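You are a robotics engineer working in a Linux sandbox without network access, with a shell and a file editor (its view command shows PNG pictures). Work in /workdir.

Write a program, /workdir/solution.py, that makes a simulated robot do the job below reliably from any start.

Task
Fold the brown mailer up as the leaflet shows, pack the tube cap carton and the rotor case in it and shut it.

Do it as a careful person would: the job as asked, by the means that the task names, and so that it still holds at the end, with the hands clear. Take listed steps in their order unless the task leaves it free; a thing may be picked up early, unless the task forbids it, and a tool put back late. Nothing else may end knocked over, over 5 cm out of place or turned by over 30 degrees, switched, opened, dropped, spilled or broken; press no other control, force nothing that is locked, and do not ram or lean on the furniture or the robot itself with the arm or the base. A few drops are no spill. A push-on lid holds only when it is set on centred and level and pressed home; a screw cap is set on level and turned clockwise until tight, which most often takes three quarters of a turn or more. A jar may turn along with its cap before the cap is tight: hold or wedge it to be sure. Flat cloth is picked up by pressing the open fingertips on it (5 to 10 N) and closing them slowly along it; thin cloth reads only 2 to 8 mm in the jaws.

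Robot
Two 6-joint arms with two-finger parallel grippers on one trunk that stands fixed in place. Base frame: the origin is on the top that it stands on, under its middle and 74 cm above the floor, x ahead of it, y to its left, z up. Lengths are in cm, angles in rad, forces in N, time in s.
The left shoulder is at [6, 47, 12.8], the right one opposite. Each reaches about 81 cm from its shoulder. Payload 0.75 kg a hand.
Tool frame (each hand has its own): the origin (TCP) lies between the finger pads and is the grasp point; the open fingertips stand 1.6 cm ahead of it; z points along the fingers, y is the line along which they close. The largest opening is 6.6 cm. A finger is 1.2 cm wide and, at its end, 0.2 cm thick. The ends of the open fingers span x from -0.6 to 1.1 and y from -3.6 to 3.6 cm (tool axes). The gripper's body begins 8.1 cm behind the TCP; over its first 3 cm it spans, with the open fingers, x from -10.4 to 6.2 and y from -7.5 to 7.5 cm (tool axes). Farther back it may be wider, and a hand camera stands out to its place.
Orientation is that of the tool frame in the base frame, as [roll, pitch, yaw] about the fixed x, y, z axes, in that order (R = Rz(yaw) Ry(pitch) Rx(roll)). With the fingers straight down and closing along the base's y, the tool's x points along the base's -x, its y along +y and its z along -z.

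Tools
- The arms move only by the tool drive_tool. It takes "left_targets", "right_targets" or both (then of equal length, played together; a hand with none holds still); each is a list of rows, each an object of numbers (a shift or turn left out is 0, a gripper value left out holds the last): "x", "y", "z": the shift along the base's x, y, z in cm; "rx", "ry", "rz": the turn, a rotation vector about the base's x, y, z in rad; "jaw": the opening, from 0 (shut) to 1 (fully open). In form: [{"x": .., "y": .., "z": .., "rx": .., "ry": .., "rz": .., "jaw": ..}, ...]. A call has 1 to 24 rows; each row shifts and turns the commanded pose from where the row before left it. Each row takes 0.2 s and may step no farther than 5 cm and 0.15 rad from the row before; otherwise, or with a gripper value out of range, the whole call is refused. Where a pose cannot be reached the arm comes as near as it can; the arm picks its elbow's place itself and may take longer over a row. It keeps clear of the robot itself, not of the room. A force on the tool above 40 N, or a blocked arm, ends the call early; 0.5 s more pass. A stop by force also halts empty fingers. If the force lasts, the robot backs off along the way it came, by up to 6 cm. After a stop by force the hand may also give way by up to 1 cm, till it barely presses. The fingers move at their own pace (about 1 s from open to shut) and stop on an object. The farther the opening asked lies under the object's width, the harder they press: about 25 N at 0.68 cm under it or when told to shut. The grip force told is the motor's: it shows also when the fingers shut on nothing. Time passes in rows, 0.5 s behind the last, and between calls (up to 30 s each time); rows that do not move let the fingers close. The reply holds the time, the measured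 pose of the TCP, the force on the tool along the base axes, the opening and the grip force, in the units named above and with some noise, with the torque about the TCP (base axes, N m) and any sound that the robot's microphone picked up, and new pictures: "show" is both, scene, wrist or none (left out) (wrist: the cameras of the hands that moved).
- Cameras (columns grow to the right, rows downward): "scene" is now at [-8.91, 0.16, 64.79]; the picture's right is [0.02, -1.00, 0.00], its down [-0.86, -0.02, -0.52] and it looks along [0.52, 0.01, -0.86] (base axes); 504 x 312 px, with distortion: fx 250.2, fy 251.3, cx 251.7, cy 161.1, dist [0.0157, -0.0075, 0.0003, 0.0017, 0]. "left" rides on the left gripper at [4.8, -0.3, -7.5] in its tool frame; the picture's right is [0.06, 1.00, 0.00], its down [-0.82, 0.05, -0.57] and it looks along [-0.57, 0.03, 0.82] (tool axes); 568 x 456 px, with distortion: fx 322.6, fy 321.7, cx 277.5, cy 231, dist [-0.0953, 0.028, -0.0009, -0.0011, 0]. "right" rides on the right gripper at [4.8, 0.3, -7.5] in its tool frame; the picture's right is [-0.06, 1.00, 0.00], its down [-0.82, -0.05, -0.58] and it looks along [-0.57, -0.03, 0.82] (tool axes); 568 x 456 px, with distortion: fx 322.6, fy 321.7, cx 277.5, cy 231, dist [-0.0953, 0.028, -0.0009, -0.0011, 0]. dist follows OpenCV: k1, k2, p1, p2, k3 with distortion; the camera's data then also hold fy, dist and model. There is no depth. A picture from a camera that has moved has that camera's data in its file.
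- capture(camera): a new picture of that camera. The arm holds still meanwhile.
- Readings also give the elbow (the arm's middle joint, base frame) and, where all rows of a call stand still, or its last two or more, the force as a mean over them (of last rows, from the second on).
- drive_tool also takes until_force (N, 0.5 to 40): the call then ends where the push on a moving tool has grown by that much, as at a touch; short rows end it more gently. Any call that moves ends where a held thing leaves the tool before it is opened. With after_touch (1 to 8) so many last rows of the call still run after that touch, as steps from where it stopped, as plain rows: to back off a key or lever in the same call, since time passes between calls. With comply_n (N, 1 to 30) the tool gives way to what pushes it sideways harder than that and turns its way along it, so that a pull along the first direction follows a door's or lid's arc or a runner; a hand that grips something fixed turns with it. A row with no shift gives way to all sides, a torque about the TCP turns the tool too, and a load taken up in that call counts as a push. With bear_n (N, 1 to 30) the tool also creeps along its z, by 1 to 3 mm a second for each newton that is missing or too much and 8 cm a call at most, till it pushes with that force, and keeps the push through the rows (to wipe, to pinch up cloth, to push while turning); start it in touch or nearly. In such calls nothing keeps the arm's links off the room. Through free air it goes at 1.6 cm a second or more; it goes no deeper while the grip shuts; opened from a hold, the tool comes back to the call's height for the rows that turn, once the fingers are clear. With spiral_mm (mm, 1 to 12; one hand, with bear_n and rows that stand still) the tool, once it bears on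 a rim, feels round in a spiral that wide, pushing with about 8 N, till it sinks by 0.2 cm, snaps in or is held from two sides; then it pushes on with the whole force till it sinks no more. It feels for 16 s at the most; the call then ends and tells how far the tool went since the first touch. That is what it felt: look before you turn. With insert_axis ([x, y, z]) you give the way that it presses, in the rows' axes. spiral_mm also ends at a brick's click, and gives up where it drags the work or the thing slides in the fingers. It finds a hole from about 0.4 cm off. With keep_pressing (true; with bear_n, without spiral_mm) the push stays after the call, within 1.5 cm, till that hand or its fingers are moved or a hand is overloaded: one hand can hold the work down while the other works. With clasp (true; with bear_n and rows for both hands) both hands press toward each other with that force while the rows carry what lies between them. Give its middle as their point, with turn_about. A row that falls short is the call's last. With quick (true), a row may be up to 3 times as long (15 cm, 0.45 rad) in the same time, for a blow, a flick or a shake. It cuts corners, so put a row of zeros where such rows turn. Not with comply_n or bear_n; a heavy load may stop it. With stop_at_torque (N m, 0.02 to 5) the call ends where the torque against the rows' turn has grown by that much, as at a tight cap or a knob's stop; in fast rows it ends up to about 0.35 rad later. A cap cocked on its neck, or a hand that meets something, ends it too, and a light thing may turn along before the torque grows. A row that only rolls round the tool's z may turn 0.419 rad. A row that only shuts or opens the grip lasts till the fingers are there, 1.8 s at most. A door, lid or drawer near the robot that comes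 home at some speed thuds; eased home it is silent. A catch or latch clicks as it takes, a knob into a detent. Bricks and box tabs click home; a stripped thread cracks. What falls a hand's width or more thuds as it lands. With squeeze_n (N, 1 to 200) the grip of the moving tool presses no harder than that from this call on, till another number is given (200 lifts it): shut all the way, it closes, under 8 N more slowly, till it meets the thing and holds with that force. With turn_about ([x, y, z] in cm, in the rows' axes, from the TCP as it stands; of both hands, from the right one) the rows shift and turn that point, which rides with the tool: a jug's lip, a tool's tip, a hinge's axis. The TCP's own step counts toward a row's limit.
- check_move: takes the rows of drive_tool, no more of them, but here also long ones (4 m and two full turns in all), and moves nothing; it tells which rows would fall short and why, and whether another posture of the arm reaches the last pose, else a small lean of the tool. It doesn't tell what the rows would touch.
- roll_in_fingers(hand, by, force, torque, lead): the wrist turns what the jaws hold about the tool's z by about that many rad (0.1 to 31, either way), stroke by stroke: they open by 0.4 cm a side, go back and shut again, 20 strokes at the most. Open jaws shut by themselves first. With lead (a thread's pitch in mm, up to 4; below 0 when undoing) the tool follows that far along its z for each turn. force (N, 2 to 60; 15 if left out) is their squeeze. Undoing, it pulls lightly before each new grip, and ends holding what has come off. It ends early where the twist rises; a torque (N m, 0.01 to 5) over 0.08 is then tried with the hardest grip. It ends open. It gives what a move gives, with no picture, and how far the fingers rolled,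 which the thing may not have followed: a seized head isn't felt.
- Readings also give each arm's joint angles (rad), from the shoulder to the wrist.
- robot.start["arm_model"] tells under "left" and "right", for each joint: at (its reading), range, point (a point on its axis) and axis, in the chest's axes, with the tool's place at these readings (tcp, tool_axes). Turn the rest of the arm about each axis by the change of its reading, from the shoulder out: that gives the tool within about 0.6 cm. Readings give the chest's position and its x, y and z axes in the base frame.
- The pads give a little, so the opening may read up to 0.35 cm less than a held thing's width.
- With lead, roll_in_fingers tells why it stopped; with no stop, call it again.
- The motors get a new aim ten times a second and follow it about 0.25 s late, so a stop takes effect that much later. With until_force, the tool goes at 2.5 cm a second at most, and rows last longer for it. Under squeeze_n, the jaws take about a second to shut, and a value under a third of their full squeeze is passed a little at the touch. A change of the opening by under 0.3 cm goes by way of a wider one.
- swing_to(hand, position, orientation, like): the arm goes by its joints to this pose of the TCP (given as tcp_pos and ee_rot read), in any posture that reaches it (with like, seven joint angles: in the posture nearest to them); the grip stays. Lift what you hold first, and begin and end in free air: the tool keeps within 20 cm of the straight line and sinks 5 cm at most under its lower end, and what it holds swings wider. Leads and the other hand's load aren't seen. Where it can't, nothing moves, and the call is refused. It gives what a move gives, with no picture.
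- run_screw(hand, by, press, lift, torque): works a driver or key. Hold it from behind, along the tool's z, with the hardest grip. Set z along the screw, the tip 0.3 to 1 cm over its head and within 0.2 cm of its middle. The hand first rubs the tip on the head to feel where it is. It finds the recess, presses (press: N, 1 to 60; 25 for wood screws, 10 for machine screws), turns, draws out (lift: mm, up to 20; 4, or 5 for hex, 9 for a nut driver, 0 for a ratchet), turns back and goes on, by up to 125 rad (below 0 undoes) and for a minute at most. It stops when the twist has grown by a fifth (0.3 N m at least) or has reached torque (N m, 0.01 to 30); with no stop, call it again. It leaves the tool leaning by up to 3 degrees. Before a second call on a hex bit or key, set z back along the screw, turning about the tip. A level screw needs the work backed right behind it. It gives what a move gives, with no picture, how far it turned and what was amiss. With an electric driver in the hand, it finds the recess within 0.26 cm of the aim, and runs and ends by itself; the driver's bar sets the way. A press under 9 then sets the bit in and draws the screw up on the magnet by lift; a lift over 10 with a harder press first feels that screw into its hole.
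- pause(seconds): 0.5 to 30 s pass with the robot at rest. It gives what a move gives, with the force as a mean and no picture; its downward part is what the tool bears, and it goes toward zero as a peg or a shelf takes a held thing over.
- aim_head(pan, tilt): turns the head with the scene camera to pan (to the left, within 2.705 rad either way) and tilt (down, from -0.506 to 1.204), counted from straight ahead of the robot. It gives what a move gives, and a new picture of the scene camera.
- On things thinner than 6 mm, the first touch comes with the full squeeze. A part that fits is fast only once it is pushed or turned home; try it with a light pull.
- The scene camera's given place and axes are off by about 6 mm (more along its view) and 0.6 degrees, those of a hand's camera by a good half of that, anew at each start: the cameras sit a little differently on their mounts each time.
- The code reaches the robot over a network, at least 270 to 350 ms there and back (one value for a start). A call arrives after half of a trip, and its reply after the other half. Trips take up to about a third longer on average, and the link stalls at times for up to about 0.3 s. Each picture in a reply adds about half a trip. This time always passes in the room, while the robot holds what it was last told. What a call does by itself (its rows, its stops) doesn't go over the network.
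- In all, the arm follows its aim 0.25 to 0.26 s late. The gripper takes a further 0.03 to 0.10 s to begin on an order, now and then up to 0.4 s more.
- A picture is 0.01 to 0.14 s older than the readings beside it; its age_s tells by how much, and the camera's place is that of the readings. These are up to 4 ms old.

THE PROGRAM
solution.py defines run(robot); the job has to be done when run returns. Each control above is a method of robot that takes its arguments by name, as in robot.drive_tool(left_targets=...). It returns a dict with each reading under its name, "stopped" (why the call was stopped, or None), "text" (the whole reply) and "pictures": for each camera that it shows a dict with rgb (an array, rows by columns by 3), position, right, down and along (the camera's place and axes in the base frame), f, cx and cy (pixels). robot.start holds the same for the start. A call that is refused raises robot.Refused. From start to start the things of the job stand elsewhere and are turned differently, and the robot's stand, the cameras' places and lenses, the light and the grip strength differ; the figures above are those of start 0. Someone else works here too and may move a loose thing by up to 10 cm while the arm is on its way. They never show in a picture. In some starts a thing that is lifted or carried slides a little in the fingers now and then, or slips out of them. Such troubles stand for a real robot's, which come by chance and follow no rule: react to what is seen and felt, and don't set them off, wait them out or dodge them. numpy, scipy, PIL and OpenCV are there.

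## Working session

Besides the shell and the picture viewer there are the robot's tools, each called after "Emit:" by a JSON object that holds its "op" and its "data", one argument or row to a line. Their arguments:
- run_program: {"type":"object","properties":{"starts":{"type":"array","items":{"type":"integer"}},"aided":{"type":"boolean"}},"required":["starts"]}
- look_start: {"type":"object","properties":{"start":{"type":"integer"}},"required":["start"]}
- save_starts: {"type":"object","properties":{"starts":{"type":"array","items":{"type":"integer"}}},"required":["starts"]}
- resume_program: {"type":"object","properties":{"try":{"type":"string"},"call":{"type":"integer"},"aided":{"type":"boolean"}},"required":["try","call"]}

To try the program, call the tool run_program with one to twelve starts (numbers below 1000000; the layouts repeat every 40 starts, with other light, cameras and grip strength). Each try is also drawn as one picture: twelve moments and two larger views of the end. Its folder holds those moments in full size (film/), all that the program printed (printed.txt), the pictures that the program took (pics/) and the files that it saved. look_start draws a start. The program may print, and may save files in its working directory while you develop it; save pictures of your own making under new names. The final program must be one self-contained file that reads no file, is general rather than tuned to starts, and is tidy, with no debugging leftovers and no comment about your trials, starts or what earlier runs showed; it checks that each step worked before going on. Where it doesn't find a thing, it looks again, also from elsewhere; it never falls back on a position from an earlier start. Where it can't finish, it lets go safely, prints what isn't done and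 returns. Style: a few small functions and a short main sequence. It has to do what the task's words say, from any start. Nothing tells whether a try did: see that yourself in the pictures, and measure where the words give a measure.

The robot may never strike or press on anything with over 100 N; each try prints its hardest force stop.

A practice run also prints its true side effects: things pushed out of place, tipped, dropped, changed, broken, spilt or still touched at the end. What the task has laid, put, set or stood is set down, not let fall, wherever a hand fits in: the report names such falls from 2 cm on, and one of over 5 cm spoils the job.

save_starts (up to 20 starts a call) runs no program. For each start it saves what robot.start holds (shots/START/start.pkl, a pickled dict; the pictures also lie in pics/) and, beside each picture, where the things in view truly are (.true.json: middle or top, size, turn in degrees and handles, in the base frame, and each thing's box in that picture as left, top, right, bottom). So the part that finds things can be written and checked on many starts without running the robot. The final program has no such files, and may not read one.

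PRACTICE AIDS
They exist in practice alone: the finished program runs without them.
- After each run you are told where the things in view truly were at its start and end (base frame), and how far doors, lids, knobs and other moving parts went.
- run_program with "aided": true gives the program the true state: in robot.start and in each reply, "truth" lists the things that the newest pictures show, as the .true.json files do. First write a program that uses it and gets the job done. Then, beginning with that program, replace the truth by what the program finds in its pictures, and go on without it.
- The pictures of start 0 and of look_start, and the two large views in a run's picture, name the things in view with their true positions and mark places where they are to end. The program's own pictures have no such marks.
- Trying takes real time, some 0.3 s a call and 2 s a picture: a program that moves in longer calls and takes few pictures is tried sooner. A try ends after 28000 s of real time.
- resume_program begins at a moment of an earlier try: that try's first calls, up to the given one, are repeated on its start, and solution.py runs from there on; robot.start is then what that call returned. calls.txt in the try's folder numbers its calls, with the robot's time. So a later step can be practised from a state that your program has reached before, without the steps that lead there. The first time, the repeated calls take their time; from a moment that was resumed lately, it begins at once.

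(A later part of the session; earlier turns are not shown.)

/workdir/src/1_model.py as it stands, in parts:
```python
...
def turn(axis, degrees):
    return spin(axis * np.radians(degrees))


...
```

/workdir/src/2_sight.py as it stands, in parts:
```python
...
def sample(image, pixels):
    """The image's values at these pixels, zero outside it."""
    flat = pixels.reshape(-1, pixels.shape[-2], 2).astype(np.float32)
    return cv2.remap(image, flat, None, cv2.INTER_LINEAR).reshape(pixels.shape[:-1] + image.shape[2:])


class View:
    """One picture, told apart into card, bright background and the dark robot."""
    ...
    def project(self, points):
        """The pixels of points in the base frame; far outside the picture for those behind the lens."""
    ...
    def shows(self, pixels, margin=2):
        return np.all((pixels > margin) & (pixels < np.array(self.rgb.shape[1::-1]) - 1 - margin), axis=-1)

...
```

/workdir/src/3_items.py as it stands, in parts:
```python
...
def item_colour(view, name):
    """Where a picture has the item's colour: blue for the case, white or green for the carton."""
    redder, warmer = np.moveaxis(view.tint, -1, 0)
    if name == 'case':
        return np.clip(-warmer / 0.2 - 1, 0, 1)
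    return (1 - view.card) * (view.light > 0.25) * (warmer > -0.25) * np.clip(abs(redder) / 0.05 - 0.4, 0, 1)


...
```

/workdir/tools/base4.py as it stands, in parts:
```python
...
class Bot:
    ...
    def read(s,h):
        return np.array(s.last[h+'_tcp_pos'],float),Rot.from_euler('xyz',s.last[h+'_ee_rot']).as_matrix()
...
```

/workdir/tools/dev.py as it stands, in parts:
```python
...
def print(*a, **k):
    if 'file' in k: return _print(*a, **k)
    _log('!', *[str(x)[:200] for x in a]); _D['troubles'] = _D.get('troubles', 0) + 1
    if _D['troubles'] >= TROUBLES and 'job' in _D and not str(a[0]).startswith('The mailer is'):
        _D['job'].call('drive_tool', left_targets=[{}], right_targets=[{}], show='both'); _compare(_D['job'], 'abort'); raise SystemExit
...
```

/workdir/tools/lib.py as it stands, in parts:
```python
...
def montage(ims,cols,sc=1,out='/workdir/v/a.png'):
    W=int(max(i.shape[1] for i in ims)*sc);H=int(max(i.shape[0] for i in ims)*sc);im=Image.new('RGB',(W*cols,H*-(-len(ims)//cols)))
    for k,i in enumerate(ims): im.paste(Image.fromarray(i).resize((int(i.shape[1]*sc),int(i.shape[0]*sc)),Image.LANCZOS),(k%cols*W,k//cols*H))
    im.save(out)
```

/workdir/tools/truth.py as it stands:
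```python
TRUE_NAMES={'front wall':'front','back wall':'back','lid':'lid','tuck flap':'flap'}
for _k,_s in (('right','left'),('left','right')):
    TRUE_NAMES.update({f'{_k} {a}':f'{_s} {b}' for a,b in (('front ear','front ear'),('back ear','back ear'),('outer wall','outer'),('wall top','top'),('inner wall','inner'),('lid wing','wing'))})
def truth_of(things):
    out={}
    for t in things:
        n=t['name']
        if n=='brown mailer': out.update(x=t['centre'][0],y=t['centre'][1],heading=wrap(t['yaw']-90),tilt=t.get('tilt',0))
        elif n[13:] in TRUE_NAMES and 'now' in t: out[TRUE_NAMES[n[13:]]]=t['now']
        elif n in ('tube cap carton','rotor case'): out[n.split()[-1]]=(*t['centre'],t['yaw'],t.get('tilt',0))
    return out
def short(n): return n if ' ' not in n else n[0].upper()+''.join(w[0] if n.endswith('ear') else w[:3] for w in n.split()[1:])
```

```bash
cd /workdir; cat src/1_model.py
```

```text
"""Folds the brown mailer as its leaflet shows, packs the carton and the case in it and shuts it.

Lengths are in cm and forces in N. Fold and lean angles are in degrees, joint angles in rad.
Moves are given in the mailer's frame: u towards its front wall, v to the left, z up.
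"""
import re
from typing import NamedTuple

import cv2
import numpy as np
from numpy.linalg import norm
from scipy.ndimage import uniform_filter1d
from scipy.spatial.transform import Rotation

U, V, Z = np.eye(3)
SIDE = {'left': 1, 'right': -1}
OTHER = {'left': 'right', 'right': 'left'}


class Trouble(Exception):
    """A step cannot go on as it was planned."""


# ---------------------------------------------------------------- geometry

def cos(degrees):
    return np.cos(np.radians(degrees))


def sin(degrees):
    return np.sin(np.radians(degrees))


def tan(degrees):
    return np.tan(np.radians(degrees))


def unit(vector):
    return np.asarray(vector, float) / norm(vector)


def spin(vector):
    """The rotation matrix of a rotation vector."""
    return cv2.Rodrigues(np.asarray(vector, float))[0]


def turn(axis, degrees):
    return spin(axis * np.radians(degrees))


def rotvec(rotation):
    return Rotation.from_matrix(rotation).as_rotvec()


def wrap(degrees):
    return (degrees + 180) % 360 - 180


def bearing(vectors):
    return np.degrees(np.arctan2(vectors[..., 1], vectors[..., 0]))


def tool(fingers, jaws):
    """Tool axes with z along `fingers` and y as near to `jaws` as that allows."""
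    z = unit(fingers)
    x = unit(np.cross(jaws, z))
    return np.column_stack([x, np.cross(z, x), z])


def lean(forward, leftward, jaws):
    """Tool axes of a hand that points down and leans so many degrees along u and v."""
    return tool([-tan(forward), -tan(leftward), -1], jaws)


class Hinge:
    """A crease through `point`, whose panel lies along `outward` while it is flat."""

    def __init__(self, point, outward):
        self.point, self.outward = np.array(point, float), outward
        self.axis = np.cross(outward, Z)

    def along(self, angle):
        return self.outward * cos(angle) + Z * sin(angle)

    def normal(self, angle):
        return self.along(angle + 90)

    def at(self, angle, radius, above=0.):
        return self.point + radius * self.along(angle) + above * self.normal(angle)

    def hand(self, angle, flip=1, slant=0):
        """Tool axes with the fingers in the panel's plane, pointing at the crease."""
        return tool(-self.along(angle) - tan(slant) * self.axis, flip * self.normal(angle))


# ---------------------------------------------------------------- the arms

LIMITS = np.array([[-3.05, 3.05], [-1.81, 1.22], [0.035, 3.1], [-3.05, 3.05], [-1.83, 2.19], [-3.05, 3.05]])
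FLANGE = np.array([[0., 0, 1], [0, 1, 0], [-1, 0, 0]])
WRIST_TO_TCP = 19.97
TIP = np.array([0, 0, 1.6])
COLUMNS = np.array([[0, 0], [6, 47], [6, -47]])  # the camera's post and the arms' feet
STIFFNESS = np.array([215, 265, 227, 30, 37, 30]) * 100.       # N cm per rad
STICTION = np.array([1.67, 3.45, 7.8, 2.49, 3.11, 2.71]) / 1000  # rad


def shoulder(hand):
    return np.array([6, 47 * SIDE[hand], 12.8])


def chain(hand, q):
    """The tool's place and axes, and a point on each joint's axis and that axis."""
    k, root = -SIDE[hand], shoulder(hand)
    column = spin(Z * k * q[0])
    upper = column @ spin(V * q[1])
    fore = upper @ spin(V * (q[2] - np.pi / 2))
    rolled = fore @ spin(U * k * q[3])
    bent = rolled @ spin(V * q[4])
    elbow = root + upper @ [6, 0, 30]
    wrist = elbow + 30 * fore[:, 0]
    points = np.array([root, root, elbow, wrist, wrist, wrist])
    axes = np.array([k * Z, column[:, 1], column[:, 1], k * fore[:, 0], rolled[:, 1], k * bent[:, 0]])
    return wrist + WRIST_TO_TCP * bent[:, 0], bent @ spin(U * k * q[5]) @ FLANGE, points, axes


def forward(hand, q):
    return chain(hand, q)[:2]


def jacobian(hand, q, tip):
    place, rotation, points, axes = chain(hand, q)
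    return np.vstack([np.cross(axes, place + rotation @ tip - points).T, axes.T])


def inverse(hand, place, rotation, wrist):
    """Joint angles for a tool pose, the wrist bent down (1) or up (-1); None out of reach."""
    k, upper = -SIDE[hand], np.hypot(6, 30)
    x, y, z = place - WRIST_TO_TCP * rotation[:, 2] - shoulder(hand)
    reach = norm([x, y, z])
    if not 7 < reach < upper + 29.7:
        return None
    rise, swivel = np.arctan2(z, np.hypot(x, y)), np.arctan2(y, x)
    q2 = np.pi / 2 - rise - np.arccos((upper ** 2 + reach ** 2 - 900) / (2 * upper * reach)) - np.arctan2(6, 30)
    pitch = np.arccos((900 + reach ** 2 - upper ** 2) / (60 * reach)) - rise
    m = (spin(Z * swivel) @ spin(V * pitch)).T @ rotation @ FLANGE.T
    q = np.array([k * swivel, q2, np.pi / 2 + pitch - q2, k * np.arctan2(wrist * m[1, 0], -wrist * m[2, 0]),
                  wrist * np.arccos(np.clip(m[0, 0], -1, 1)), k * np.arctan2(wrist * m[0, 1], wrist * m[0, 2])])
    return q if np.all((LIMITS[:, 0] <= q) & (q <= LIMITS[:, 1])) else None


def lead(hand, q, way):
    """How far the soft joints must be aimed beyond q for their sag and their friction."""
    _, rotation, points, axes = chain(hand, q)

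    def moment(point):
        return -np.cross(axes, point - points)[:, 2] / 100

    wrist = points[3]
    load = (6.63 * moment(points[2]) * [1, 1, 0, 0, 0, 0] + 12 * moment(wrist) * [1, 1, 1, 0, 0, 0]
            + moment(wrist + 91 * rotation[:, 2] - 7.85 * rotation[:, 0]) - moment(wrist))
    return (way * abs(load) * [0, 1.45, 0, 0, 0, 0] - load * [0, 2.66, 2.44, 7.56, 2.52, 0]) / 1000 + way * STICTION


def read_pose(reply, hand):
    return np.array(reply[f'{hand}_tcp_pos'], float), Rotation.from_euler('xyz', reply[f'{hand}_ee_rot']).as_matrix()


def read_joints(reply, hand):
    """The joint readings, made finer by the reading of the tool's pose."""
    q = np.delete(np.array(reply[f'{hand}_joint angles'], float), 2)
    place, rotation = read_pose(reply, hand)
    near, turned = forward(hand, q)
    scale = np.repeat([1, 20], 3)
    slope = jacobian(hand, q, np.zeros(3)) * scale[:, None]
    miss = np.r_[place - near, rotvec(rotation @ turned.T)] * scale
    return q + np.linalg.solve(slope.T @ slope + np.eye(6), slope.T @ miss)


# ---------------------------------------------------------------- the mailer

HALF_CARD = 0.15


def blank():
    """Each panel of the flat blank: its parent, its crease and its outline."""
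    def mirrored(*half):
        return np.vstack([half, np.array(half)[::-1] * [1, -1]])

    def crease(outward, distance):
        return Hinge(outward * distance + HALF_CARD * Z, outward)

    panels = {'base': (None, None, mirrored((5.16, 8.33), (-5.16, 8.33))),
              'front': ('base', crease(U, 5.16), mirrored((5.16, 8), (11, 8), (11, 1.05))),
              'back': ('base', crease(-U, 5.16), mirrored((-5.16, 8), (-11.02, 8))),
              'lid': ('back', crease(-U, 11.02), mirrored((-11.02, 7.35), (-20.98, 7.35))),
              'flap': ('lid', crease(-U, 20.98), mirrored((-20.98, 6.8), (-24.6, 6.78), (-25.8, 6.2), (-26.3, 5)))}
    ear = np.array([(5.35, 8), (10.8, 8), (10.65, 10.2), (9.2, 12.7), (5.7, 12.7), (5.35, 12.35)])
    wing = [(-11.3, 7.2), (-11.9, 9), (-12.9, 10.3), (-14.2, 11.3), (-15.7, 12.1), (-18.6, 12.1), (-20.4, 7.2)]
    inner = [(4.85, 14.92), (4.55, 20.5), (0.9, 20.5), (0.9, 20.7), (-0.9, 20.7), (-0.9, 20.5), (-4.55, 20.5),
             (-4.85, 14.92)]
    for side, s in SIDE.items():
        for name, parent, distance, outline in (
                ('front ear', 'front', 8, ear),
                ('back ear', 'back', 8, ear * [-1, 1]),
                ('wing', 'lid', 7.2, wing),
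                ('outer', 'base', 8.33, [(5.25, 8.33), (5.25, 14.23), (-5.25, 14.23), (-5.25, 8.33)]),
                ('top', f'{side} outer', 14.23, [(4.85, 14.23), (4.85, 14.92), (-4.85, 14.92), (-4.85, 14.23)]),
                ('inner', f'{side} top', 14.92, inner)):
            panels[f'{side} {name}'] = parent, crease(s * V, distance), np.array(outline) * [1, s]
    return panels


def edge_points(outline):
    """Points along an outline, with the edge's direction at each (zero at the corners)."""
    points, directions = [], []
    for start, end in zip(outline, np.roll(outline, -1, 0)):
        length = norm(end - start)
        for step in np.r_[0, np.arange(0.4, length - 0.3, 0.7)]:
            points.append([*(start + (end - start) * step / length), HALF_CARD])
            directions.append([*((end - start) / length * (step > 0)), 0])
    return np.array(points), np.array(directions)


PANELS = blank()
FOLDS = list(PANELS)[1:]
EDGES = {name: edge_points(outline) for name, (_, _, outline) in PANELS.items()}


def lineage(name):
    """The folds that move a panel."""
    return [] if name == 'base' else lineage(PANELS[name][0]) + [name]


def named(side='', **angles):
    return {f'{side} {name}'.strip().replace('_', ' '): angle for name, angle in angles.items()}


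class Mailer:
    """Where the mailer is believed to lie and how far each crease is folded."""

    def __init__(self):
        self.state = dict.fromkeys(['x', 'y', 'heading'] + FOLDS, 0.)

    def __getitem__(self, name):
        return self.state[name]

    def set(self, side='', **angles):
        self.state.update(named(side, **angles))

    def latched(self, side):
        """A side wall stays upright by itself only once its tab is in the slot."""
        return self[f'{side} outer'] > 80

    @property
    def centre(self):
        return np.array([self['x'], self['y'], 0])

    @property
    def axes(self):
        return turn(Z, self['heading'])

    def to_base(self, point):
        return self.centre + np.asarray(point, float) @ self.axes.T

    def from_base(self, point):
        return (np.asarray(point, float) - self.centre) @ self.axes

    def place(self, name, changes=()):
        """The rotation and the shift that take a panel from the flat blank to where it stands."""
        angles = {**self.state, **dict(changes)}
        rotation, shift = np.eye(3), np.zeros(3)
        for fold in lineage(name):
            hinge = PANELS[fold][1]
            bend = turn(hinge.axis, angles[fold])
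            rotation, shift = rotation @ bend, shift + rotation @ (hinge.point - bend @ hinge.point)
        return rotation, shift

    def on(self, name, u, v, above=0., changes=()):
        """Where the point (u, v) of the flat blank is, `above` its middle layer on the inner side."""
        rotation, shift = self.place(name, changes)
        return rotation @ [u, v, HALF_CARD + above] + shift

    def edges(self):
        """For each panel in the base frame: its edge points, their directions and its normal."""
        found, centre, axes = [], self.centre, self.axes
        for name, (points, directions) in EDGES.items():
            rotation, shift = self.place(name)
            rotation = axes @ rotation
            found.append((points @ rotation.T + axes @ shift + centre, directions @ rotation.T, rotation[:, 2]))
        return found

    def twists(self):
        """The motion (turn, shift of the origin) that one unit of each entry of the state causes."""
        lines = [(Z, self.centre)]
        for name in FOLDS:
            rotation, shift = self.place(name)
            hinge = PANELS[name][1]
            lines.append((self.axes @ rotation @ hinge.axis, self.to_base(rotation @ hinge.point + shift)))
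        turns = np.radians([np.r_[axis, np.cross(point, axis)] for axis, point in lines])
        return np.vstack([np.r_[0, 0, 0, U], np.r_[0, 0, 0, V], turns])
```

```bash
cd /workdir; cat src/7_packing.py; cat src/3_items.py
```

```text
# ---------------------------------------------------------------- picking and packing

SEARCH_POSES = [LOOKOUT, (22, 32, 27, 0, -10, 0), (26, 22, 24, 0, 10, 100), (14, 20, 26, 0, -10, 180)]
BERTHS = np.array([9, 13.4, 13.4])  # how near to each of the COLUMNS the fingers can come
ITEM_SQUEEZE = 15


def find_items(job, *names):
    """These items' poses (x, y, z of the foot, heading), looked for from one place after another."""
    best = dict.fromkeys(names, (0, None))
    for pose in SEARCH_POSES:
        for view in job.look_from(*pose):
            best = {name: max(best[name], spot_item(view, name), key=lambda found: found[0]) for name in names}
        if all(score > 0.65 for score, _ in best.values()):
            break
    for name, (score, _) in best.items():
        if score < 0.45:
            raise Trouble(f'the {name} was not found')
    return [place for _, place in best.values()]


def item_grip(place, rise=0.):
    """The fingertips' point and axes, in the base frame, for holding an item at this pose."""
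    return place[:3] + (0.65 + rise) * Z, turn(Z, place[3]) @ lean(15, 0, V)


def room(hand, place):
    """How much room the robot's own columns leave the hand at this grip; it needs least when it leans away."""
    point, axes = item_grip(place)
    if any(inverse(hand, point + rise * Z - axes @ TIP, axes, 1) is None for rise in (0, 9)):
        return -np.inf
    away = place[:2] - COLUMNS
    return np.min(norm(away, axis=1) - BERTHS - abs(wrap(place[3] - bearing(away))).clip(max=70) / 10)


def pull_clear(job, hand, place):
    """Slide an item away from the nearest column with the fingertips on its top."""
    away = unit(min(place[:2] - COLUMNS, key=norm))
    top, end = (job.fixed(*item_grip(np.r_[place[:2] + gap * away, 0, bearing(away)], 1.15), jaw=1.5)
                for gap in (0.6, 7.6))
    job.play({hand: job.route(hand, top._replace(point=top.point + 8 * Z))}, 0)
    job.move(hand, Goal(top.point + Z), Goal(top.point, force=-4 * Z, stride=0.3),
             Goal(end.point, force=-4 * Z, stride=0.8))
    release(job, hand)


def bear(job, hand, name, plan, wait=0):
    """Run a plan with an item in the hand, and make sure that it is still there."""
    job.play({hand: plan}, wait, stops=0)
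    if job.width(hand) < SIZES[name][1] - 0.8:
        raise Trouble(f'the {name} slipped out of the {hand} hand')


def pick(job, name, place):
    """Lift the item by its long sides. Returns the hand and the pose at which the item lay."""
    hand = 'left' if place[1] > 0 else 'right'
    for _ in range(3):
        headings = sorted(wrap(place[3] + np.array([0, 180])), key=abs)
        place = max((np.r_[place[:3], heading] for heading in headings), key=lambda grip: min(room(hand, grip), 0))
        if room(hand, place) >= 0:
            break
        pull_clear(job, hand, place)
        place, = find_items(job, name)
    job.play({hand: job.route(hand, job.fixed(*item_grip(place, 9)))}, 2, 'wrist')
    score, place = spot_item(job.sight.views(job.reply)[0], name, place)
    if score < 0.45:
        raise Trouble(f'the {name} is not where it was')
    grip = job.fixed(*item_grip(place))
    job.move(hand, grip._replace(point=grip.point + 3.5 * Z), grip._replace(stride=0.8), wait=0)
    job.grip(hand, SIZES[name][1] - 0.6, SIZES[name][1] + 0.4, squeeze=ITEM_SQUEEZE)
    bear(job, hand, name, job.plan(hand, [Goal(grip.point + 3 * Z, stride=0.8)]))
    return hand, place


def carry_low(job, hand, name, place):
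    bear(job, hand, name, job.route(hand, job.fixed(*item_grip(place, 3), jaw=0)))


def put(job, hand, name, place, over=3):
    """Lower the held item onto this pose from `over` cm above it, and let go if it gets there."""
    grip = job.fixed(*item_grip(place), jaw=0)
    above = grip._replace(point=grip.point + over * Z)
    bear(job, hand, name, job.plan(hand, [above, Goal(grip.point + Z, stride=1.2),
                                          Goal(grip.point, force=-3 * Z, stride=0.3)]), wait=1)
    if job.lag(hand)[2] > 0.9:
        bear(job, hand, name, job.plan(hand, [above]))
        return False
    job.move(hand, Goal(job.pose(hand, measured=True)[0]), Goal(jaw=job.width(hand) + 0.8), wait=2)
    job.move(hand, Goal(grip.point + 3 * Z, stride=1), Goal(grip.point + 11 * Z), wait=2, show='wrist',
             squeeze_n=FULL_SQUEEZE)
    return True


def swept(box):
    """Points (x, y) that the blank's edge passes on its way to the station and beyond it."""
    start = np.array([box['x'], box['y'], wrap(box['heading'])])
    turned = [[min(start[0], 14), 0, np.clip(start[2], -64, 64)]] if abs(start[2]) > 64 else []
    ghost, points = Mailer(), [[LIFTING_X - 16.5, 21, 0]]
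    for x, y, heading in between([start, *turned, [FLAT_X, 0, 0], [LIFTING_X, 0, 0]], 8):
        ghost.set(x=x, y=y, heading=heading)
        points += [edge[0][::3] for edge in ghost.edges()]
    return np.vstack(points)[:, :2]


def make_room(job):
    """Set aside the items that lie where the blank or the hands have to pass."""
    places, way = find_items(job, *SIZES), swept(job.box)
    for i, name in enumerate(SIZES):
        place, other = places[i], places[1 - i]
        if norm(way - place[:2], axis=1).min() < 6.5:
            spots = grid(np.arange(0., 27), np.sign(place[1]) * np.arange(20., 39))
            gaps = [norm(spots[:, None] - points, axis=2).min(1) - least
                    for points, least in ((way, 8.5), (COLUMNS, 21.5), (other[None, :2], 11))]
            best = np.argmax(np.min(gaps, axis=0).clip(max=0) - 0.02 * norm(spots - place[:2], axis=1))
            hand, _ = pick(job, name, place)
            places[i] = np.r_[spots[best], 0, 0]
            carry_low(job, hand, name, places[i])
            if not put(job, hand, name, places[i]):
                raise Trouble(f'the {name} could not be set aside')
            job.survey()


def pack(job, name):
    """Lay the item lengthwise on the mailer's floor, beside the other one."""
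    box, (place,) = job.box, find_items(job, name)
    u, v, _ = box.from_base(place[:3])
    if abs(u) < 4 and abs(v) < 6:
        job.packed[name] = np.sign(v)
        return
    hand, origin = pick(job, name, place)
    side = -sum(job.packed.values()) or SIDE[hand]
    inside = np.r_[box.to_base([-0.3, side * (5.6 - 0.63 * SIZES[name][1]), 0.3]), box['heading']]
    beside = np.r_[box.to_base([1, 16 * SIDE[hand], 0]), box['heading']]
    rise = [Goal(box.from_base(beside[:3]) + 8.3 * Z)]
    bear(job, hand, name, job.plan(hand, [Goal(job.pose(hand)[0] + max(0, 10 - origin[0]) * U)]))
    carry_low(job, hand, name, beside)
    bear(job, hand, name, job.plan(hand, rise))
    if not put(job, hand, name, inside, over=7.4):
        bear(job, hand, name, job.plan(hand, rise))
        carry_low(job, hand, name, origin)
        put(job, hand, name, origin)
        raise Trouble(f'the {name} did not go down into the mailer')
    if spot_item(job.sight.views(job.reply)[0], name, inside)[0] < 0.3:
        raise Trouble(f'the {name} is not seen in the mailer')
    job.packed[name] = side


# ---------------------------------------------------------------- the items

SIZES = {'carton': np.array([8.0, 4.8, 1.8]), 'case': np.array([7.2, 4.4, 1.8])}


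def grid(*axes):
    return np.stack(np.meshgrid(*axes), -1).reshape(-1, len(axes))


def item_colour(view, name):
    """Where a picture has the item's colour: blue for the case, white or green for the carton."""
    redder, warmer = np.moveaxis(view.tint, -1, 0)
    if name == 'case':
        return np.clip(-warmer / 0.2 - 1, 0, 1)
    return (1 - view.card) * (view.light > 0.25) * (warmer > -0.25) * np.clip(abs(redder) / 0.05 - 0.4, 0, 1)


def item_scores(view, name, colour, poses, gap):
    """How clearly the item's colour ends at its four edges, for each pose (x, y, z of its foot, heading)."""
    half, height = SIZES[name][:2] / 2, SIZES[name][2]
    outward = np.array([1, 1j, -1, -1j])[:, None]
    rim = outward * (np.tile(half, 2)[:, None] + 1j * np.tile(half[::-1], 2)[:, None] * np.linspace(-0.8, 0.8, 7))
    x, y, foot, heading = poses.T[:, :, None, None]
    turned = np.exp(1j * np.radians(heading))
    rim, outward = x + 1j * y + rim * turned, outward * turned
    z = foot + height * (((complex(*view.origin[:2]) - rim) / outward).real < 0)
    inside, outside = (view.project(np.stack([side.real, side.imag, z], -1))
                       for side in (rim - gap * outward, rim + gap * outward))
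    return np.mean((sample(colour, inside) - sample(colour, outside)) * view.shows(outside), axis=(1, 2))


def spot_item(view, name, near=None):
    """The item's score and pose in a picture, anywhere on the table or close to the pose `near`."""
    colour = item_colour(view, name)
    if near is None:
        poses = grid(np.arange(-6., 40), np.arange(-54., 55), [0], [0])
        poses = poses[norm(poses[:, None, :2] - COLUMNS, axis=2).min(1) > 11]
        hits = sample(colour, view.project(poses[:, :3] + 1.6 * (Z + np.array([U, V, -U, -V])[:, None]))).mean(0)
        poses = poses[np.argsort(hits > 0.2)[-1500:]]
        trials = [poses + [0, 0, 0, heading] for heading in range(0, 180, 15)]
        near = np.vstack(trials)[np.argmax([item_scores(view, name, colour, part, 0.7) for part in trials])]
    steps = np.arange(-3, 4)
    for stride in (0.4, 0.2, 0.08):
        poses = near + grid(steps, steps, [0], 12 * steps) * stride
        near = poses[item_scores(view, name, colour, poses, 0.05 + stride).argmax()]
    return item_scores(view, name, colour, near[None], 0.5)[0], near
```

```bash
cd /workdir; awk '/^== 2/,/^== 3/' runs/078_start64/log.txt | cut -c1-190 | head -24; echo; awk '/^== 15/,/^== 16/' runs/078_start69/log.txt | cut -c1-190 | head -24
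```

```text
== 2 crease_front_wall right from call 68 t=246 clock 07:12:48
69 249s look_from<find_items l[8.6 20.8 19. ] lag[0.1 0. -0.2] F4 w6.60 r[5.3 -21. 19. ] lag[-0. 0. 0.] F3 w6.60 
   item carton left 0.21 [ 24.5 -19.4   0.    0.5] err 16.92,-44.06,54 z0.9 tilt 0
   item case left 0.70 [ 24.2 -30.1   0.   -1.4] err -0.30,-0.08,-1 z0.9 tilt 0
   item carton right 0.54 [13.1 16.4  0.  95.8] err 5.48,-8.30,-30 z0.9 tilt 0
   item case right 0.00 [ 17.  -50.    0.  -24.5] err -7.54,-20.04,-24 z0.9 tilt 0
   item carton scene 0.50 [29.1 17.1  0.  88.1] err 21.48,-7.58,-38 z0.9 tilt 0
   item case scene 0.50 [ 24.7 -30.5   0.   -1.9] err 0.18,-0.52,-2 z0.9 tilt 0
70 253s look_from<find_items l[2.5 32.3 27. ] lag[0.2 0. 0. ] F3 w6.60 r[-2.6 -31.5 27. ] lag[0. 0.2 0.3] F3 w6.60 
   item carton left 0.22 [ 30.5 -16.6   0.   94.8] err 22.88,-41.30,-31 z0.9 tilt 0
   item case left 0.30 [ 24.  -26.8   0.   -0.5] err -0.50,3.16,-0 z0.9 tilt 0
   item carton right 0.63 [ 10.  -16.1   0.   30.5] err 2.40,-40.78,84 z0.9 tilt 0
   item case right 1.00 [ 24.  -30.1   0.    0. ] err -0.50,-0.08,0 z0.9 tilt 0
   item carton scene 0.46 [28.9 17.1  0.  93.4] err 21.32,-7.58,-33 z0.9 tilt 0
   item case scene 0.50 [ 24.7 -30.5   0.   -1. ] err 0.18,-0.48,-1 z0.9 tilt 0
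71 258s look_from<find_items l[5.7 22.1 24. ] lag[0.1 -0.1 -0.1] F3 w6.60 r[2.2 -21.8 24. ] lag[0.1 0.2 0.1] F4 w6.60 
   item carton left 0.31 [ 8.3 31.9  0.  75. ] err 0.72,7.18,-51 z0.9 tilt 0
   item case left 0.19 [  7.1  24.7   0.  126.2] err -17.38,54.68,-54 z0.9 tilt 0
   item carton right 0.48 [  0.2 -12.2   0.  177. ] err -7.40,-36.90,51 z0.9 tilt 0
   item case right 0.86 [ 24.  -30.1   0.   -1.9] err -0.50,-0.08,-2 z0.9 tilt 0
   item carton scene 0.52 [ -1.8 -11.8   0.   -1.3] err -9.40,-36.50,53 z0.9 tilt 0
   item case scene 0.51 [ 24.7 -30.5   0.   -1.9] err 0.18,-0.48,-2 z0.9 tilt 0
72 265s look_from<find_items l[-2. 20.8 25. ] lag[0.2 -0.1 -0.1] F7 w6.60 r[-5.2 -19.3 25. ] lag[0.1 0.1 0.1] F5 w6.60 
73 269s look_from<find_items l[-6.4 21. 26. ] lag[0.3 -0.1 -0.1] F6 w6.60 r[-9.6 -18.9 26. ] lag[0.1 0.2 0.1] F3 w6.60 

== 15 pack carton from call 295 t=924 clock 07:33:36
296 927s look_from<find_items l[2.8 20.7 19. ] lag[0. 0.1 0.1] F4 w6.61 r[3.7 -21.3 19. ] lag[0.1 0. -0. ] F2 w6.61 
   item carton left 0.29 [ -7.3 -10.8   0.   31.1] err -30.72,-45.24,-72 z0.9 tilt 0
   item carton right 0.55 [23.7 34.6  0.  96.4] err 0.32,0.20,-7 z0.9 tilt 0
   item carton scene 0.74 [ 24.5  34.4   0.  105. ] err 1.08,0.00,2 z0.9 tilt 0
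297 930s pick<pack l[-2. 34. 9.6] lag[0.1 -0.1 0. ] F2 w6.61 
   item carton left 0.26 [ 24.2  33.9   0.  -77.4] err 0.80,-0.48,-0 z0.9 tilt 0
! pack (carton): the carton is not where it was.
298 932s release<let_go l[-1.7 33.2 17.6] lag[0.1 -0.1 0. ] F2 w6.61 
299 935s release<let_go r[3.7 -22.8 26.5] lag[0.1 -0. -0.2] F3 w6.61 
300 938s look_from<survey l[2.8 20.7 19. ] lag[-0.1 0. -0.1] F2 w6.61 r[3.7 -21.3 19. ] lag[0. -0. -0.1] F2 w6.61 
   #74 follow 0.96 at 25.8,0.3,-1 agree 0.96 clear 40 err 0.16,-0.26,-1.2 Ltop=83(+7) Linn=96(-6)
301 940s look_from<find_items l[2.8 20.7 19. ] lag[-0.1 0. -0.1] F2 w6.61 r[3.7 -21.3 19. ] lag[0. -0. -0.2] F2 w6.61 
   item carton left 0.28 [ -5.8 -11.2   0.   17.4] err -29.16,-45.60,-86 z0.9 tilt 0
   item carton right 0.52 [ 24.1  34.6   0.  101.2] err 0.68,0.20,-2 z0.9 tilt 0
   item carton scene 0.73 [ 24.5  34.4   0.  104.5] err 1.08,0.00,2 z0.9 tilt 0
302 943s pick<pack l[-2. 34. 9.6] lag[-0. -0. 0.1] F2 w6.61 
   item carton left 0.26 [ 24.2  33.9   0.  -77.9] err 0.80,-0.48,-1 z0.9 tilt 0
! pack (carton): the carton is not where it was.
303 946s release<let_go l[-1.8 33.2 17.6] lag[0. -0.1 0. ] F2 w6.61 
304 948s release<let_go r[3.7 -22.8 26.4] lag[-0.1 0. -0. ] F3 w6.61 
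305 950s look_from<survey l[2.8 20.7 19. ] lag[-0. 0. -0.2] F3 w6.61 r[3.7 -21.3 19. ] lag[0. -0.1 -0. ] F2 w6.61 
   #77 follow 0.96 at 25.8,0.3,-1 agree 0.96 clear 42 err 0.18,-0.26,-1.2 Ltop=83(+7) Linn=96(-6)
306 953s look_from<find_items l[2.8 20.7 19. ] lag[-0. 0.1 -0.2] F2 w6.61 r[3.6 -21.3 19. ] lag[0. -0.1 -0. ] F2 w6.61 
```

```bash
cd /workdir; sed -n 1,95p src/2_sight.py; cat tools/lib.py; grep -n "#7[23] " runs/078_start69/log.txt; grep -n "^   #" runs/078_start64/log.txt | tail -12 | cut -c1-120
```

```text
# ---------------------------------------------------------------- seeing

# What each camera's given pose may be off by: joint offsets, then shift and turn on its mount.
WRIST_DOUBT = np.r_[np.radians([1, 1, 1, 2.5, 2.5, 2.5]), [0.3] * 3, np.radians([0.4] * 3)]
CAMERA_DOUBT = np.r_[WRIST_DOUBT, WRIST_DOUBT, [0.7] * 3, np.radians([0.7] * 3)]
CAMERA_SLOTS = {'left': slice(0, 12), 'right': slice(12, 24), 'scene': slice(24, 30)}
PICTURE_DOUBT = np.r_[[0.04] * 3, np.radians([0.1] * 3)]
MOVED_BY = np.array([[True] * 3 + [fold in lineage(name) for fold in FOLDS] for name in PANELS])


def sample(image, pixels):
    """The image's values at these pixels, zero outside it."""
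    flat = pixels.reshape(-1, pixels.shape[-2], 2).astype(np.float32)
    return cv2.remap(image, flat, None, cv2.INTER_LINEAR).reshape(pixels.shape[:-1] + image.shape[2:])


class View:
    """One picture, told apart into card, bright background and the dark robot."""

    def __init__(self, camera, reply, errors, table):
        self.camera, self.lens = camera, reply['pictures'][camera]
        self.rgb = self.lens['rgb'].astype(np.float32)
        origin = np.array(self.lens['position'], float)
        axes = Rotation.from_matrix(np.column_stack([self.lens[k] for k in ('right', 'down', 'along')])).as_matrix()
        self.mount = origin, axes
        if camera in SIDE:
            self.q = read_joints(reply, camera)
            place, rotation = read_pose(reply, camera)
            self.mount = (origin - place) @ rotation, rotation.T @ axes
        self.correct(errors)
        smooth = cv2.GaussianBlur(self.rgb, (0, 0), 0.8) + 6
        tint = np.log(smooth[..., :1] / smooth[..., 1:])
        light = smooth[..., 1] / np.percentile(smooth[::4, ::4, 1], 90)
        if camera not in table:
            table[camera] = self.table_tint(tint, light)
        self.tint, self.light = tint - table[camera], light
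        redder, warmer = np.moveaxis(self.tint, -1, 0)
        self.card = np.float32((warmer > np.interp(light, [0.6, 0.78], [0.21, 0.28]))
                               & (redder > np.interp(warmer, [0.25, 0.4], [0.09, 0.03])))
        self.clear = (1 - self.card) * (light > np.select([warmer < -0.07, redder < 0.03], [0.55, 0.27], 0.42))

    def table_tint(self, tint, light):
        """The colour of the table, which is the greenest of the bright things at its level."""
        ground = np.stack(np.meshgrid(np.arange(-5, 30), np.arange(-40, 40), [0]), -1).reshape(-1, 3)
        pixels = self.project(ground)
        tints = sample(tint, pixels)[self.shows(pixels) & (sample(light, pixels) > 0.6)]
        return np.median(tints[tints[:, 0] < np.percentile(tints[:, 0], 10) + 0.06], axis=0)

    def correct(self, errors):
        """Put the camera where these errors say it is, and note how each of them moves it."""
        error = errors[CAMERA_SLOTS[self.camera]]
        origin, axes = self.mount
        twists = []
        if self.camera in SIDE:
            place, rotation, points, joints = chain(self.camera, self.q + error[:6])
            origin, axes = place + rotation @ origin, rotation @ axes
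            twists = [np.hstack([joints, np.cross(points, joints)])]
        self.origin, self.axes = origin + axes @ error[-6:-3], axes @ spin(error[-3:])
        self.twists = np.vstack(twists + [np.hstack([0 * axes, axes.T]),
                                          np.hstack([axes.T, np.cross(self.origin, axes.T)])])

    def project(self, points):
        """The pixels of points in the base frame; far outside the picture for those behind the lens."""
        seen = (points - self.origin) @ self.axes
        x, y = (np.clip(seen[..., i] / np.maximum(seen[..., 2], 1), -3, 3) for i in (0, 1))
        k1, k2, p1, p2, _ = self.lens['dist']
        r2 = x * x + y * y
        gain = 1 + k1 * np.minimum(r2, 2) + k2 * np.minimum(r2, 2) ** 2
        column = self.lens['f'] * (x * gain + 2 * p1 * x * y + p2 * (r2 + 2 * x * x)) + self.lens['cx']
        row = self.lens['fy'] * (y * gain + 2 * p2 * x * y + p1 * (r2 + 2 * y * y)) + self.lens['cy']
        return np.where(seen[..., 2:] > 1, np.stack([column, row], -1), -1e5)

    def shows(self, pixels, margin=2):
        return np.all((pixels > margin) & (pixels < np.array(self.rgb.shape[1::-1]) - 1 - margin), axis=-1)

    def silhouette(self, edges):
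        mask = np.zeros(self.card.shape, np.uint8)
        slabs = [np.vstack([points + HALF_CARD * normal, points - HALF_CARD * normal]) for points, _, normal in edges]
        for pixels in np.split(self.project(np.vstack(slabs)), np.cumsum([len(slab) for slab in slabs])[:-1]):
            pixels = pixels[pixels[:, 0] > -1e4]
            if len(pixels) > 2:
                cv2.fillConvexPoly(mask, cv2.convexHull((pixels * 8).astype(np.int32)), 1, shift=3)
        return mask

    def cover(self, edges):
        """How many square cm of card, and of background, show where the mailer is believed to be."""
        mask = self.silhouette(edges)
        scale = (norm(20 * U - self.origin) / self.lens['f']) ** 2
        return np.array([cv2.mean(kind, mask)[0] for kind in (self.card, self.clear)]) * cv2.countNonZero(mask) * scale

    def outline(self, edges):
        """The edge points that stand against the background: place, pixel, outward direction and panel."""
        points, directions = (np.vstack([edge[i] for edge in edges] * 2) for i in (0, 1))
import glob,pickle,json,time,sys
for f in sorted(glob.glob('/workdir/src/[0-9]*.py')): exec(compile(open(f).read(),f,'exec'))
np.set_printoptions(precision=2,suppress=True,linewidth=200)
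exec(open('/workdir/tools/truth.py').read())
from PIL import Image
def overlay(view,box):
    im=view.rgb.astype(np.uint8).copy();P,px,n,pan=view.outline(box.edges())
    if len(P):
        off,seen=view.find_edges(px,n,np.full(len(P),5.))
        for p,o,s,k in zip(px,off,seen,n):
            cv2.circle(im,tuple((p*4).round().astype(int)),4,(0,255,0) if s and abs(o)<1.5 else (255,255,0) if s else (255,0,0),-1,shift=2)
    return im
def montage(ims,cols,sc=1,out='/workdir/v/a.png'):
    W=int(max(i.shape[1] for i in ims)*sc);H=int(max(i.shape[0] for i in ims)*sc);im=Image.new('RGB',(W*cols,H*-(-len(ims)//cols)))
    for k,i in enumerate(ims): im.paste(Image.fromarray(i).resize((int(i.shape[1]*sc),int(i.shape[0]*sc)),Image.LANCZOS),(k%cols*W,k//cols*H))
    im.save(out)
62:   #18 glance 0.99 at 22.2,-0.7,31 agree 0.99 clear 5 err -0.22,-0.02,-0.8
70:   #19 follow 0.92 at 22.1,-0.7,4 agree 0.96 clear 96 err -0.36,-0.12,-0.5
72:   #20 glance 0.99 at 22.0,-0.6,4 agree 0.99 clear 5 err -0.45,-0.04,-0.8
81:   #21 follow 0.96 at 22.1,-0.4,4 agree 0.96 clear 99 err -0.39,-0.13,-0.6 Linn=18
113:   #26 glance 0.99 at 22.1,-0.5,5 agree 0.99 clear 3 err -0.44,-0.16,-0.1
129:   #27 follow 0.96 at 22.1,-0.4,5 agree 0.96 clear 102 err -0.32,-0.14,-0.5 Rinn=18
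167:   #33 follow 0.96 at 22.1,-0.4,5 agree 0.96 clear 98 err -0.30,-0.13,-0.5
188:   #37 follow 0.96 at 22.1,-0.4,5 agree 0.96 clear 98 err -0.30,-0.12,-0.5
225:   #43 follow 0.96 at 22.1,-0.4,5 agree 0.96 clear 97 err -0.28,-0.14,-0.5
262:   #49 follow 0.96 at 22.1,-0.4,5 agree 0.96 clear 99 err -0.31,-0.13,-0.5
299:   #55 follow 0.96 at 22.1,-0.5,5 agree 0.96 clear 100 err -0.31,-0.16,-0.4
336:   #61 follow 0.96 at 22.1,-0.4,5 agree 0.96 clear 99 err -0.29,-0.14,-0.5
```

```bash
cd /workdir; cat > tools/itemview.py <<'EOF'
"""itemview.py RUN:snap:cam ...: picture and carton colour mask"""
exec(open('/workdir/tools/lib.py').read())
ims=[]
for a in sys.argv[1:]:
    run,n,cam=a.split(':');d=glob.glob(f'/workdir/runs/{run}')[0]
    s=pickle.load(open(f'{d}/snap{int(n):03d}.pkl','rb'));v=View(cam,s['reply'],s['errors'],dict(s['table']))
    c=item_colour(v,'carton');ims+=[v.rgb.astype(np.uint8),np.uint8(np.dstack([c,c,v.card*.5])*255)]
    T=truth_of(s['reply']['truth'])
    if 'carton' in T:
        x,y,_,h=T['carton'][:4]
        for du in (-3.5,-2,0,2,3.5):
            p=np.array([x,y,1.8])+turn(Z,h)@[du,0.0,0];q=v.project(p[None])
            if v.shows(q)[0]: print(a,du,sample(v.rgb,q)[0].round(),sample(v.tint,q)[0].round(2),sample(v.light,q).round(2))
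    print('table',s['table'][cam])
montage(ims,2,0.8)
EOF
python3 tools/itemview.py 078_start69:73:left 078_start64:29:left 078_start64:30:left
```

```text
078_start69:73:left -3.5 [222. 207. 188.] [0.13 0.1 ] [1.08]
078_start69:73:left -2 [226. 211. 192.] [0.13 0.1 ] [1.1]
078_start69:73:left 0 [232. 218. 200.] [0.12 0.09] [1.14]
078_start69:73:left 2 [236. 220. 202.] [0.13 0.09] [1.14]
078_start69:73:left 3.5 [151. 146. 124.] [0.1  0.12] [0.8]
table [-0.06  0.06]
078_start64:29:left -3.5 [41. 42. 37.] [ 0.02 -0.07] [0.26]
078_start64:29:left -2 [38. 41. 35.] [-0.01 -0.08] [0.26]
078_start64:29:left 0 [36. 40. 38.] [-0.04 -0.17] [0.25]
078_start64:29:left 2 [129. 139. 135.] [-0.02 -0.19] [0.82]
078_start64:29:left 3.5 [180. 193. 189.] [-0.02 -0.19] [1.08]
table [-0.05  0.15]
078_start64:30:left -3.5 [174. 177. 166.] [ 0.03 -0.1 ] [1.08]
078_start64:30:left -2 [65. 70. 64.] [ 0.01 -0.13] [0.72]
078_start64:30:left 0 [176. 184. 177.] [ 0.   -0.15] [1.04]
078_start64:30:left 2 [171. 180. 178.] [-0.01 -0.19] [0.95]
078_start64:30:left 3.5 [171. 182. 180.] [-0.02 -0.19] [1.12]
table [-0.05  0.15]
```

View /workdir/v/a.png

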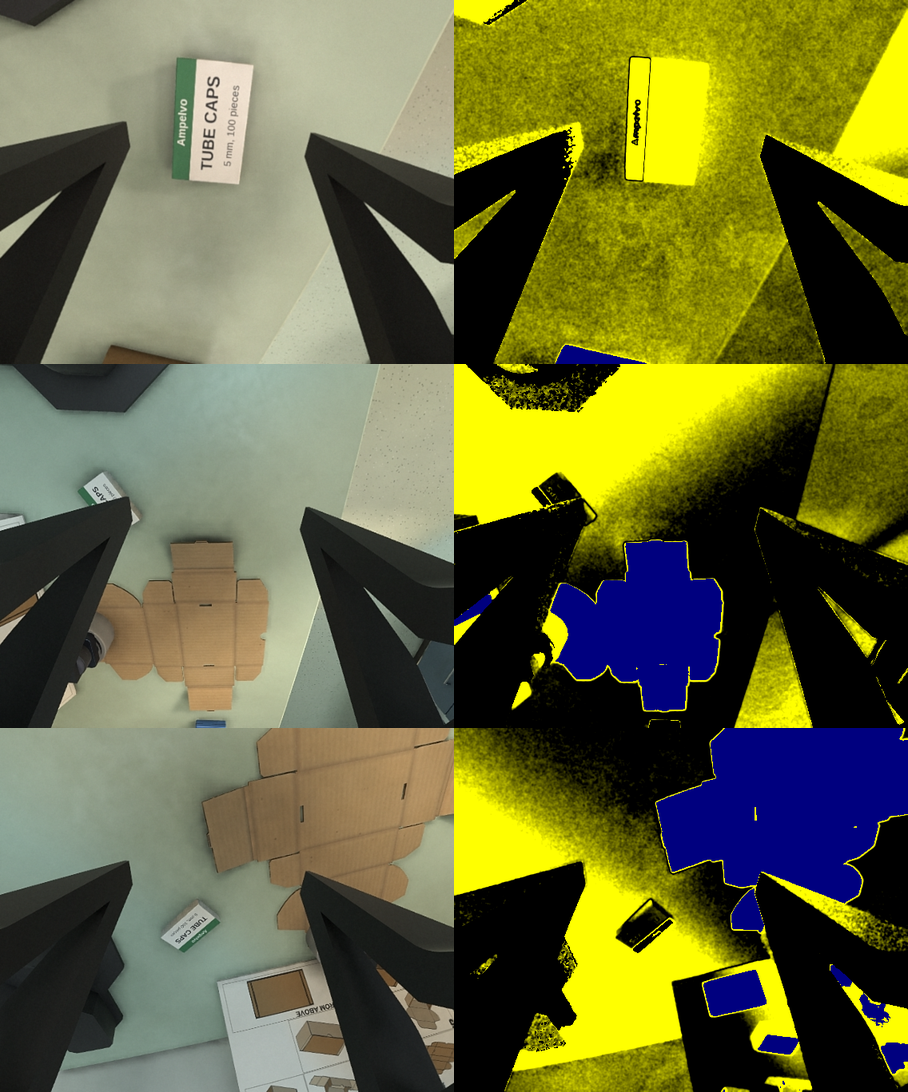

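```bash
cd /workdir; cat > tools/itemset.py <<'EOF'
exec(open('/workdir/tools/lib.py').read())
out=[]
for d in sorted(glob.glob('runs/06[1-9]_*')+glob.glob('runs/07*')):
    got={'far':0,'near':0}
    for f in sorted(glob.glob(d+'/snap*.pkl')):
        s=pickle.load(open(f,'rb'));tag=s['tag']
        kind='far' if 'find_items' in tag else 'near' if tag.startswith(('pick','put')) else None
        if not kind or not s['table']: continue
        got[kind]+=1
        if kind=='far' and got[kind] not in (1,2,3,4,8,9,10): continue
        out.append((kind,f))
print(len(out),sum(k=='far' for k,_ in out))
pickle.dump(out,open('v/itemset.pkl','wb'))
EOF
python3 tools/itemset.py; cat tools/truth.py; python3 - <<'EOF'
exec(open('/workdir/tools/lib.py').read())
s=pickle.load(open('runs/078_start69/snap073.pkl','rb'));v=View('left',s['reply'],s['errors'],dict(s['table']))
x,y,_,h=truth_of(s['reply']['truth'])['carton'][:4]
for dv in np.arange(-3,3.1,.3):
    q=v.project((np.array([x,y,1.8])+turn(Z,h)@[3,dv,0])[None]);print(round(dv,1),sample(v.tint,q)[0].round(2),sample(v.light,q).round(2))
EOF
```

```text
472 314
TRUE_NAMES={'front wall':'front','back wall':'back','lid':'lid','tuck flap':'flap'}
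for _k,_s in (('right','left'),('left','right')):
    TRUE_NAMES.update({f'{_k} {a}':f'{_s} {b}' for a,b in (('front ear','front ear'),('back ear','back ear'),('outer wall','outer'),('wall top','top'),('inner wall','inner'),('lid wing','wing'))})
def truth_of(things):
    out={}
    for t in things:
        n=t['name']
        if n=='brown mailer': out.update(x=t['centre'][0],y=t['centre'][1],heading=wrap(t['yaw']-90),tilt=t.get('tilt',0))
        elif n[13:] in TRUE_NAMES and 'now' in t: out[TRUE_NAMES[n[13:]]]=t['now']
        elif n in ('tube cap carton','rotor case'): out[n.split()[-1]]=(*t['centre'],t['yaw'],t.get('tilt',0))
    return out
def short(n): return n if ' ' not in n else n[0].upper()+''.join(w[0] if n.endswith('ear') else w[:3] for w in n.split()[1:])
-3.0 [0.1  0.09] [1.01]
-2.7 [0.12 0.08] [1.16]
-2.4 [0.13 0.08] [1.15]
-2.1 [0.12 0.08] [1.16]
-1.8 [0.12 0.08] [1.16]
-1.5 [0.13 0.09] [1.16]
-1.2 [0.12 0.09] [1.15]
-0.9 [0.12 0.08] [1.16]
-0.6 [0.12 0.08] [1.16]
-0.3 [0.12 0.09] [1.15]
-0.0 [0.12 0.09] [1.15]
0.3 [0.13 0.09] [1.15]
0.6 [-0.18 -0.02] [0.7]
0.9 [-0.33 -0.11] [0.64]
1.2 [-0.35 -0.11] [0.64]
1.5 [-0.36 -0.12] [0.64]
1.8 [-0.03  0.06] [0.67]
2.1 [0.05 0.09] [0.76]
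2.4 [0.05 0.09] [0.81]
2.7 [0.06 0.09] [0.83]
3.0 [0.06 0.1 ] [0.86]
```

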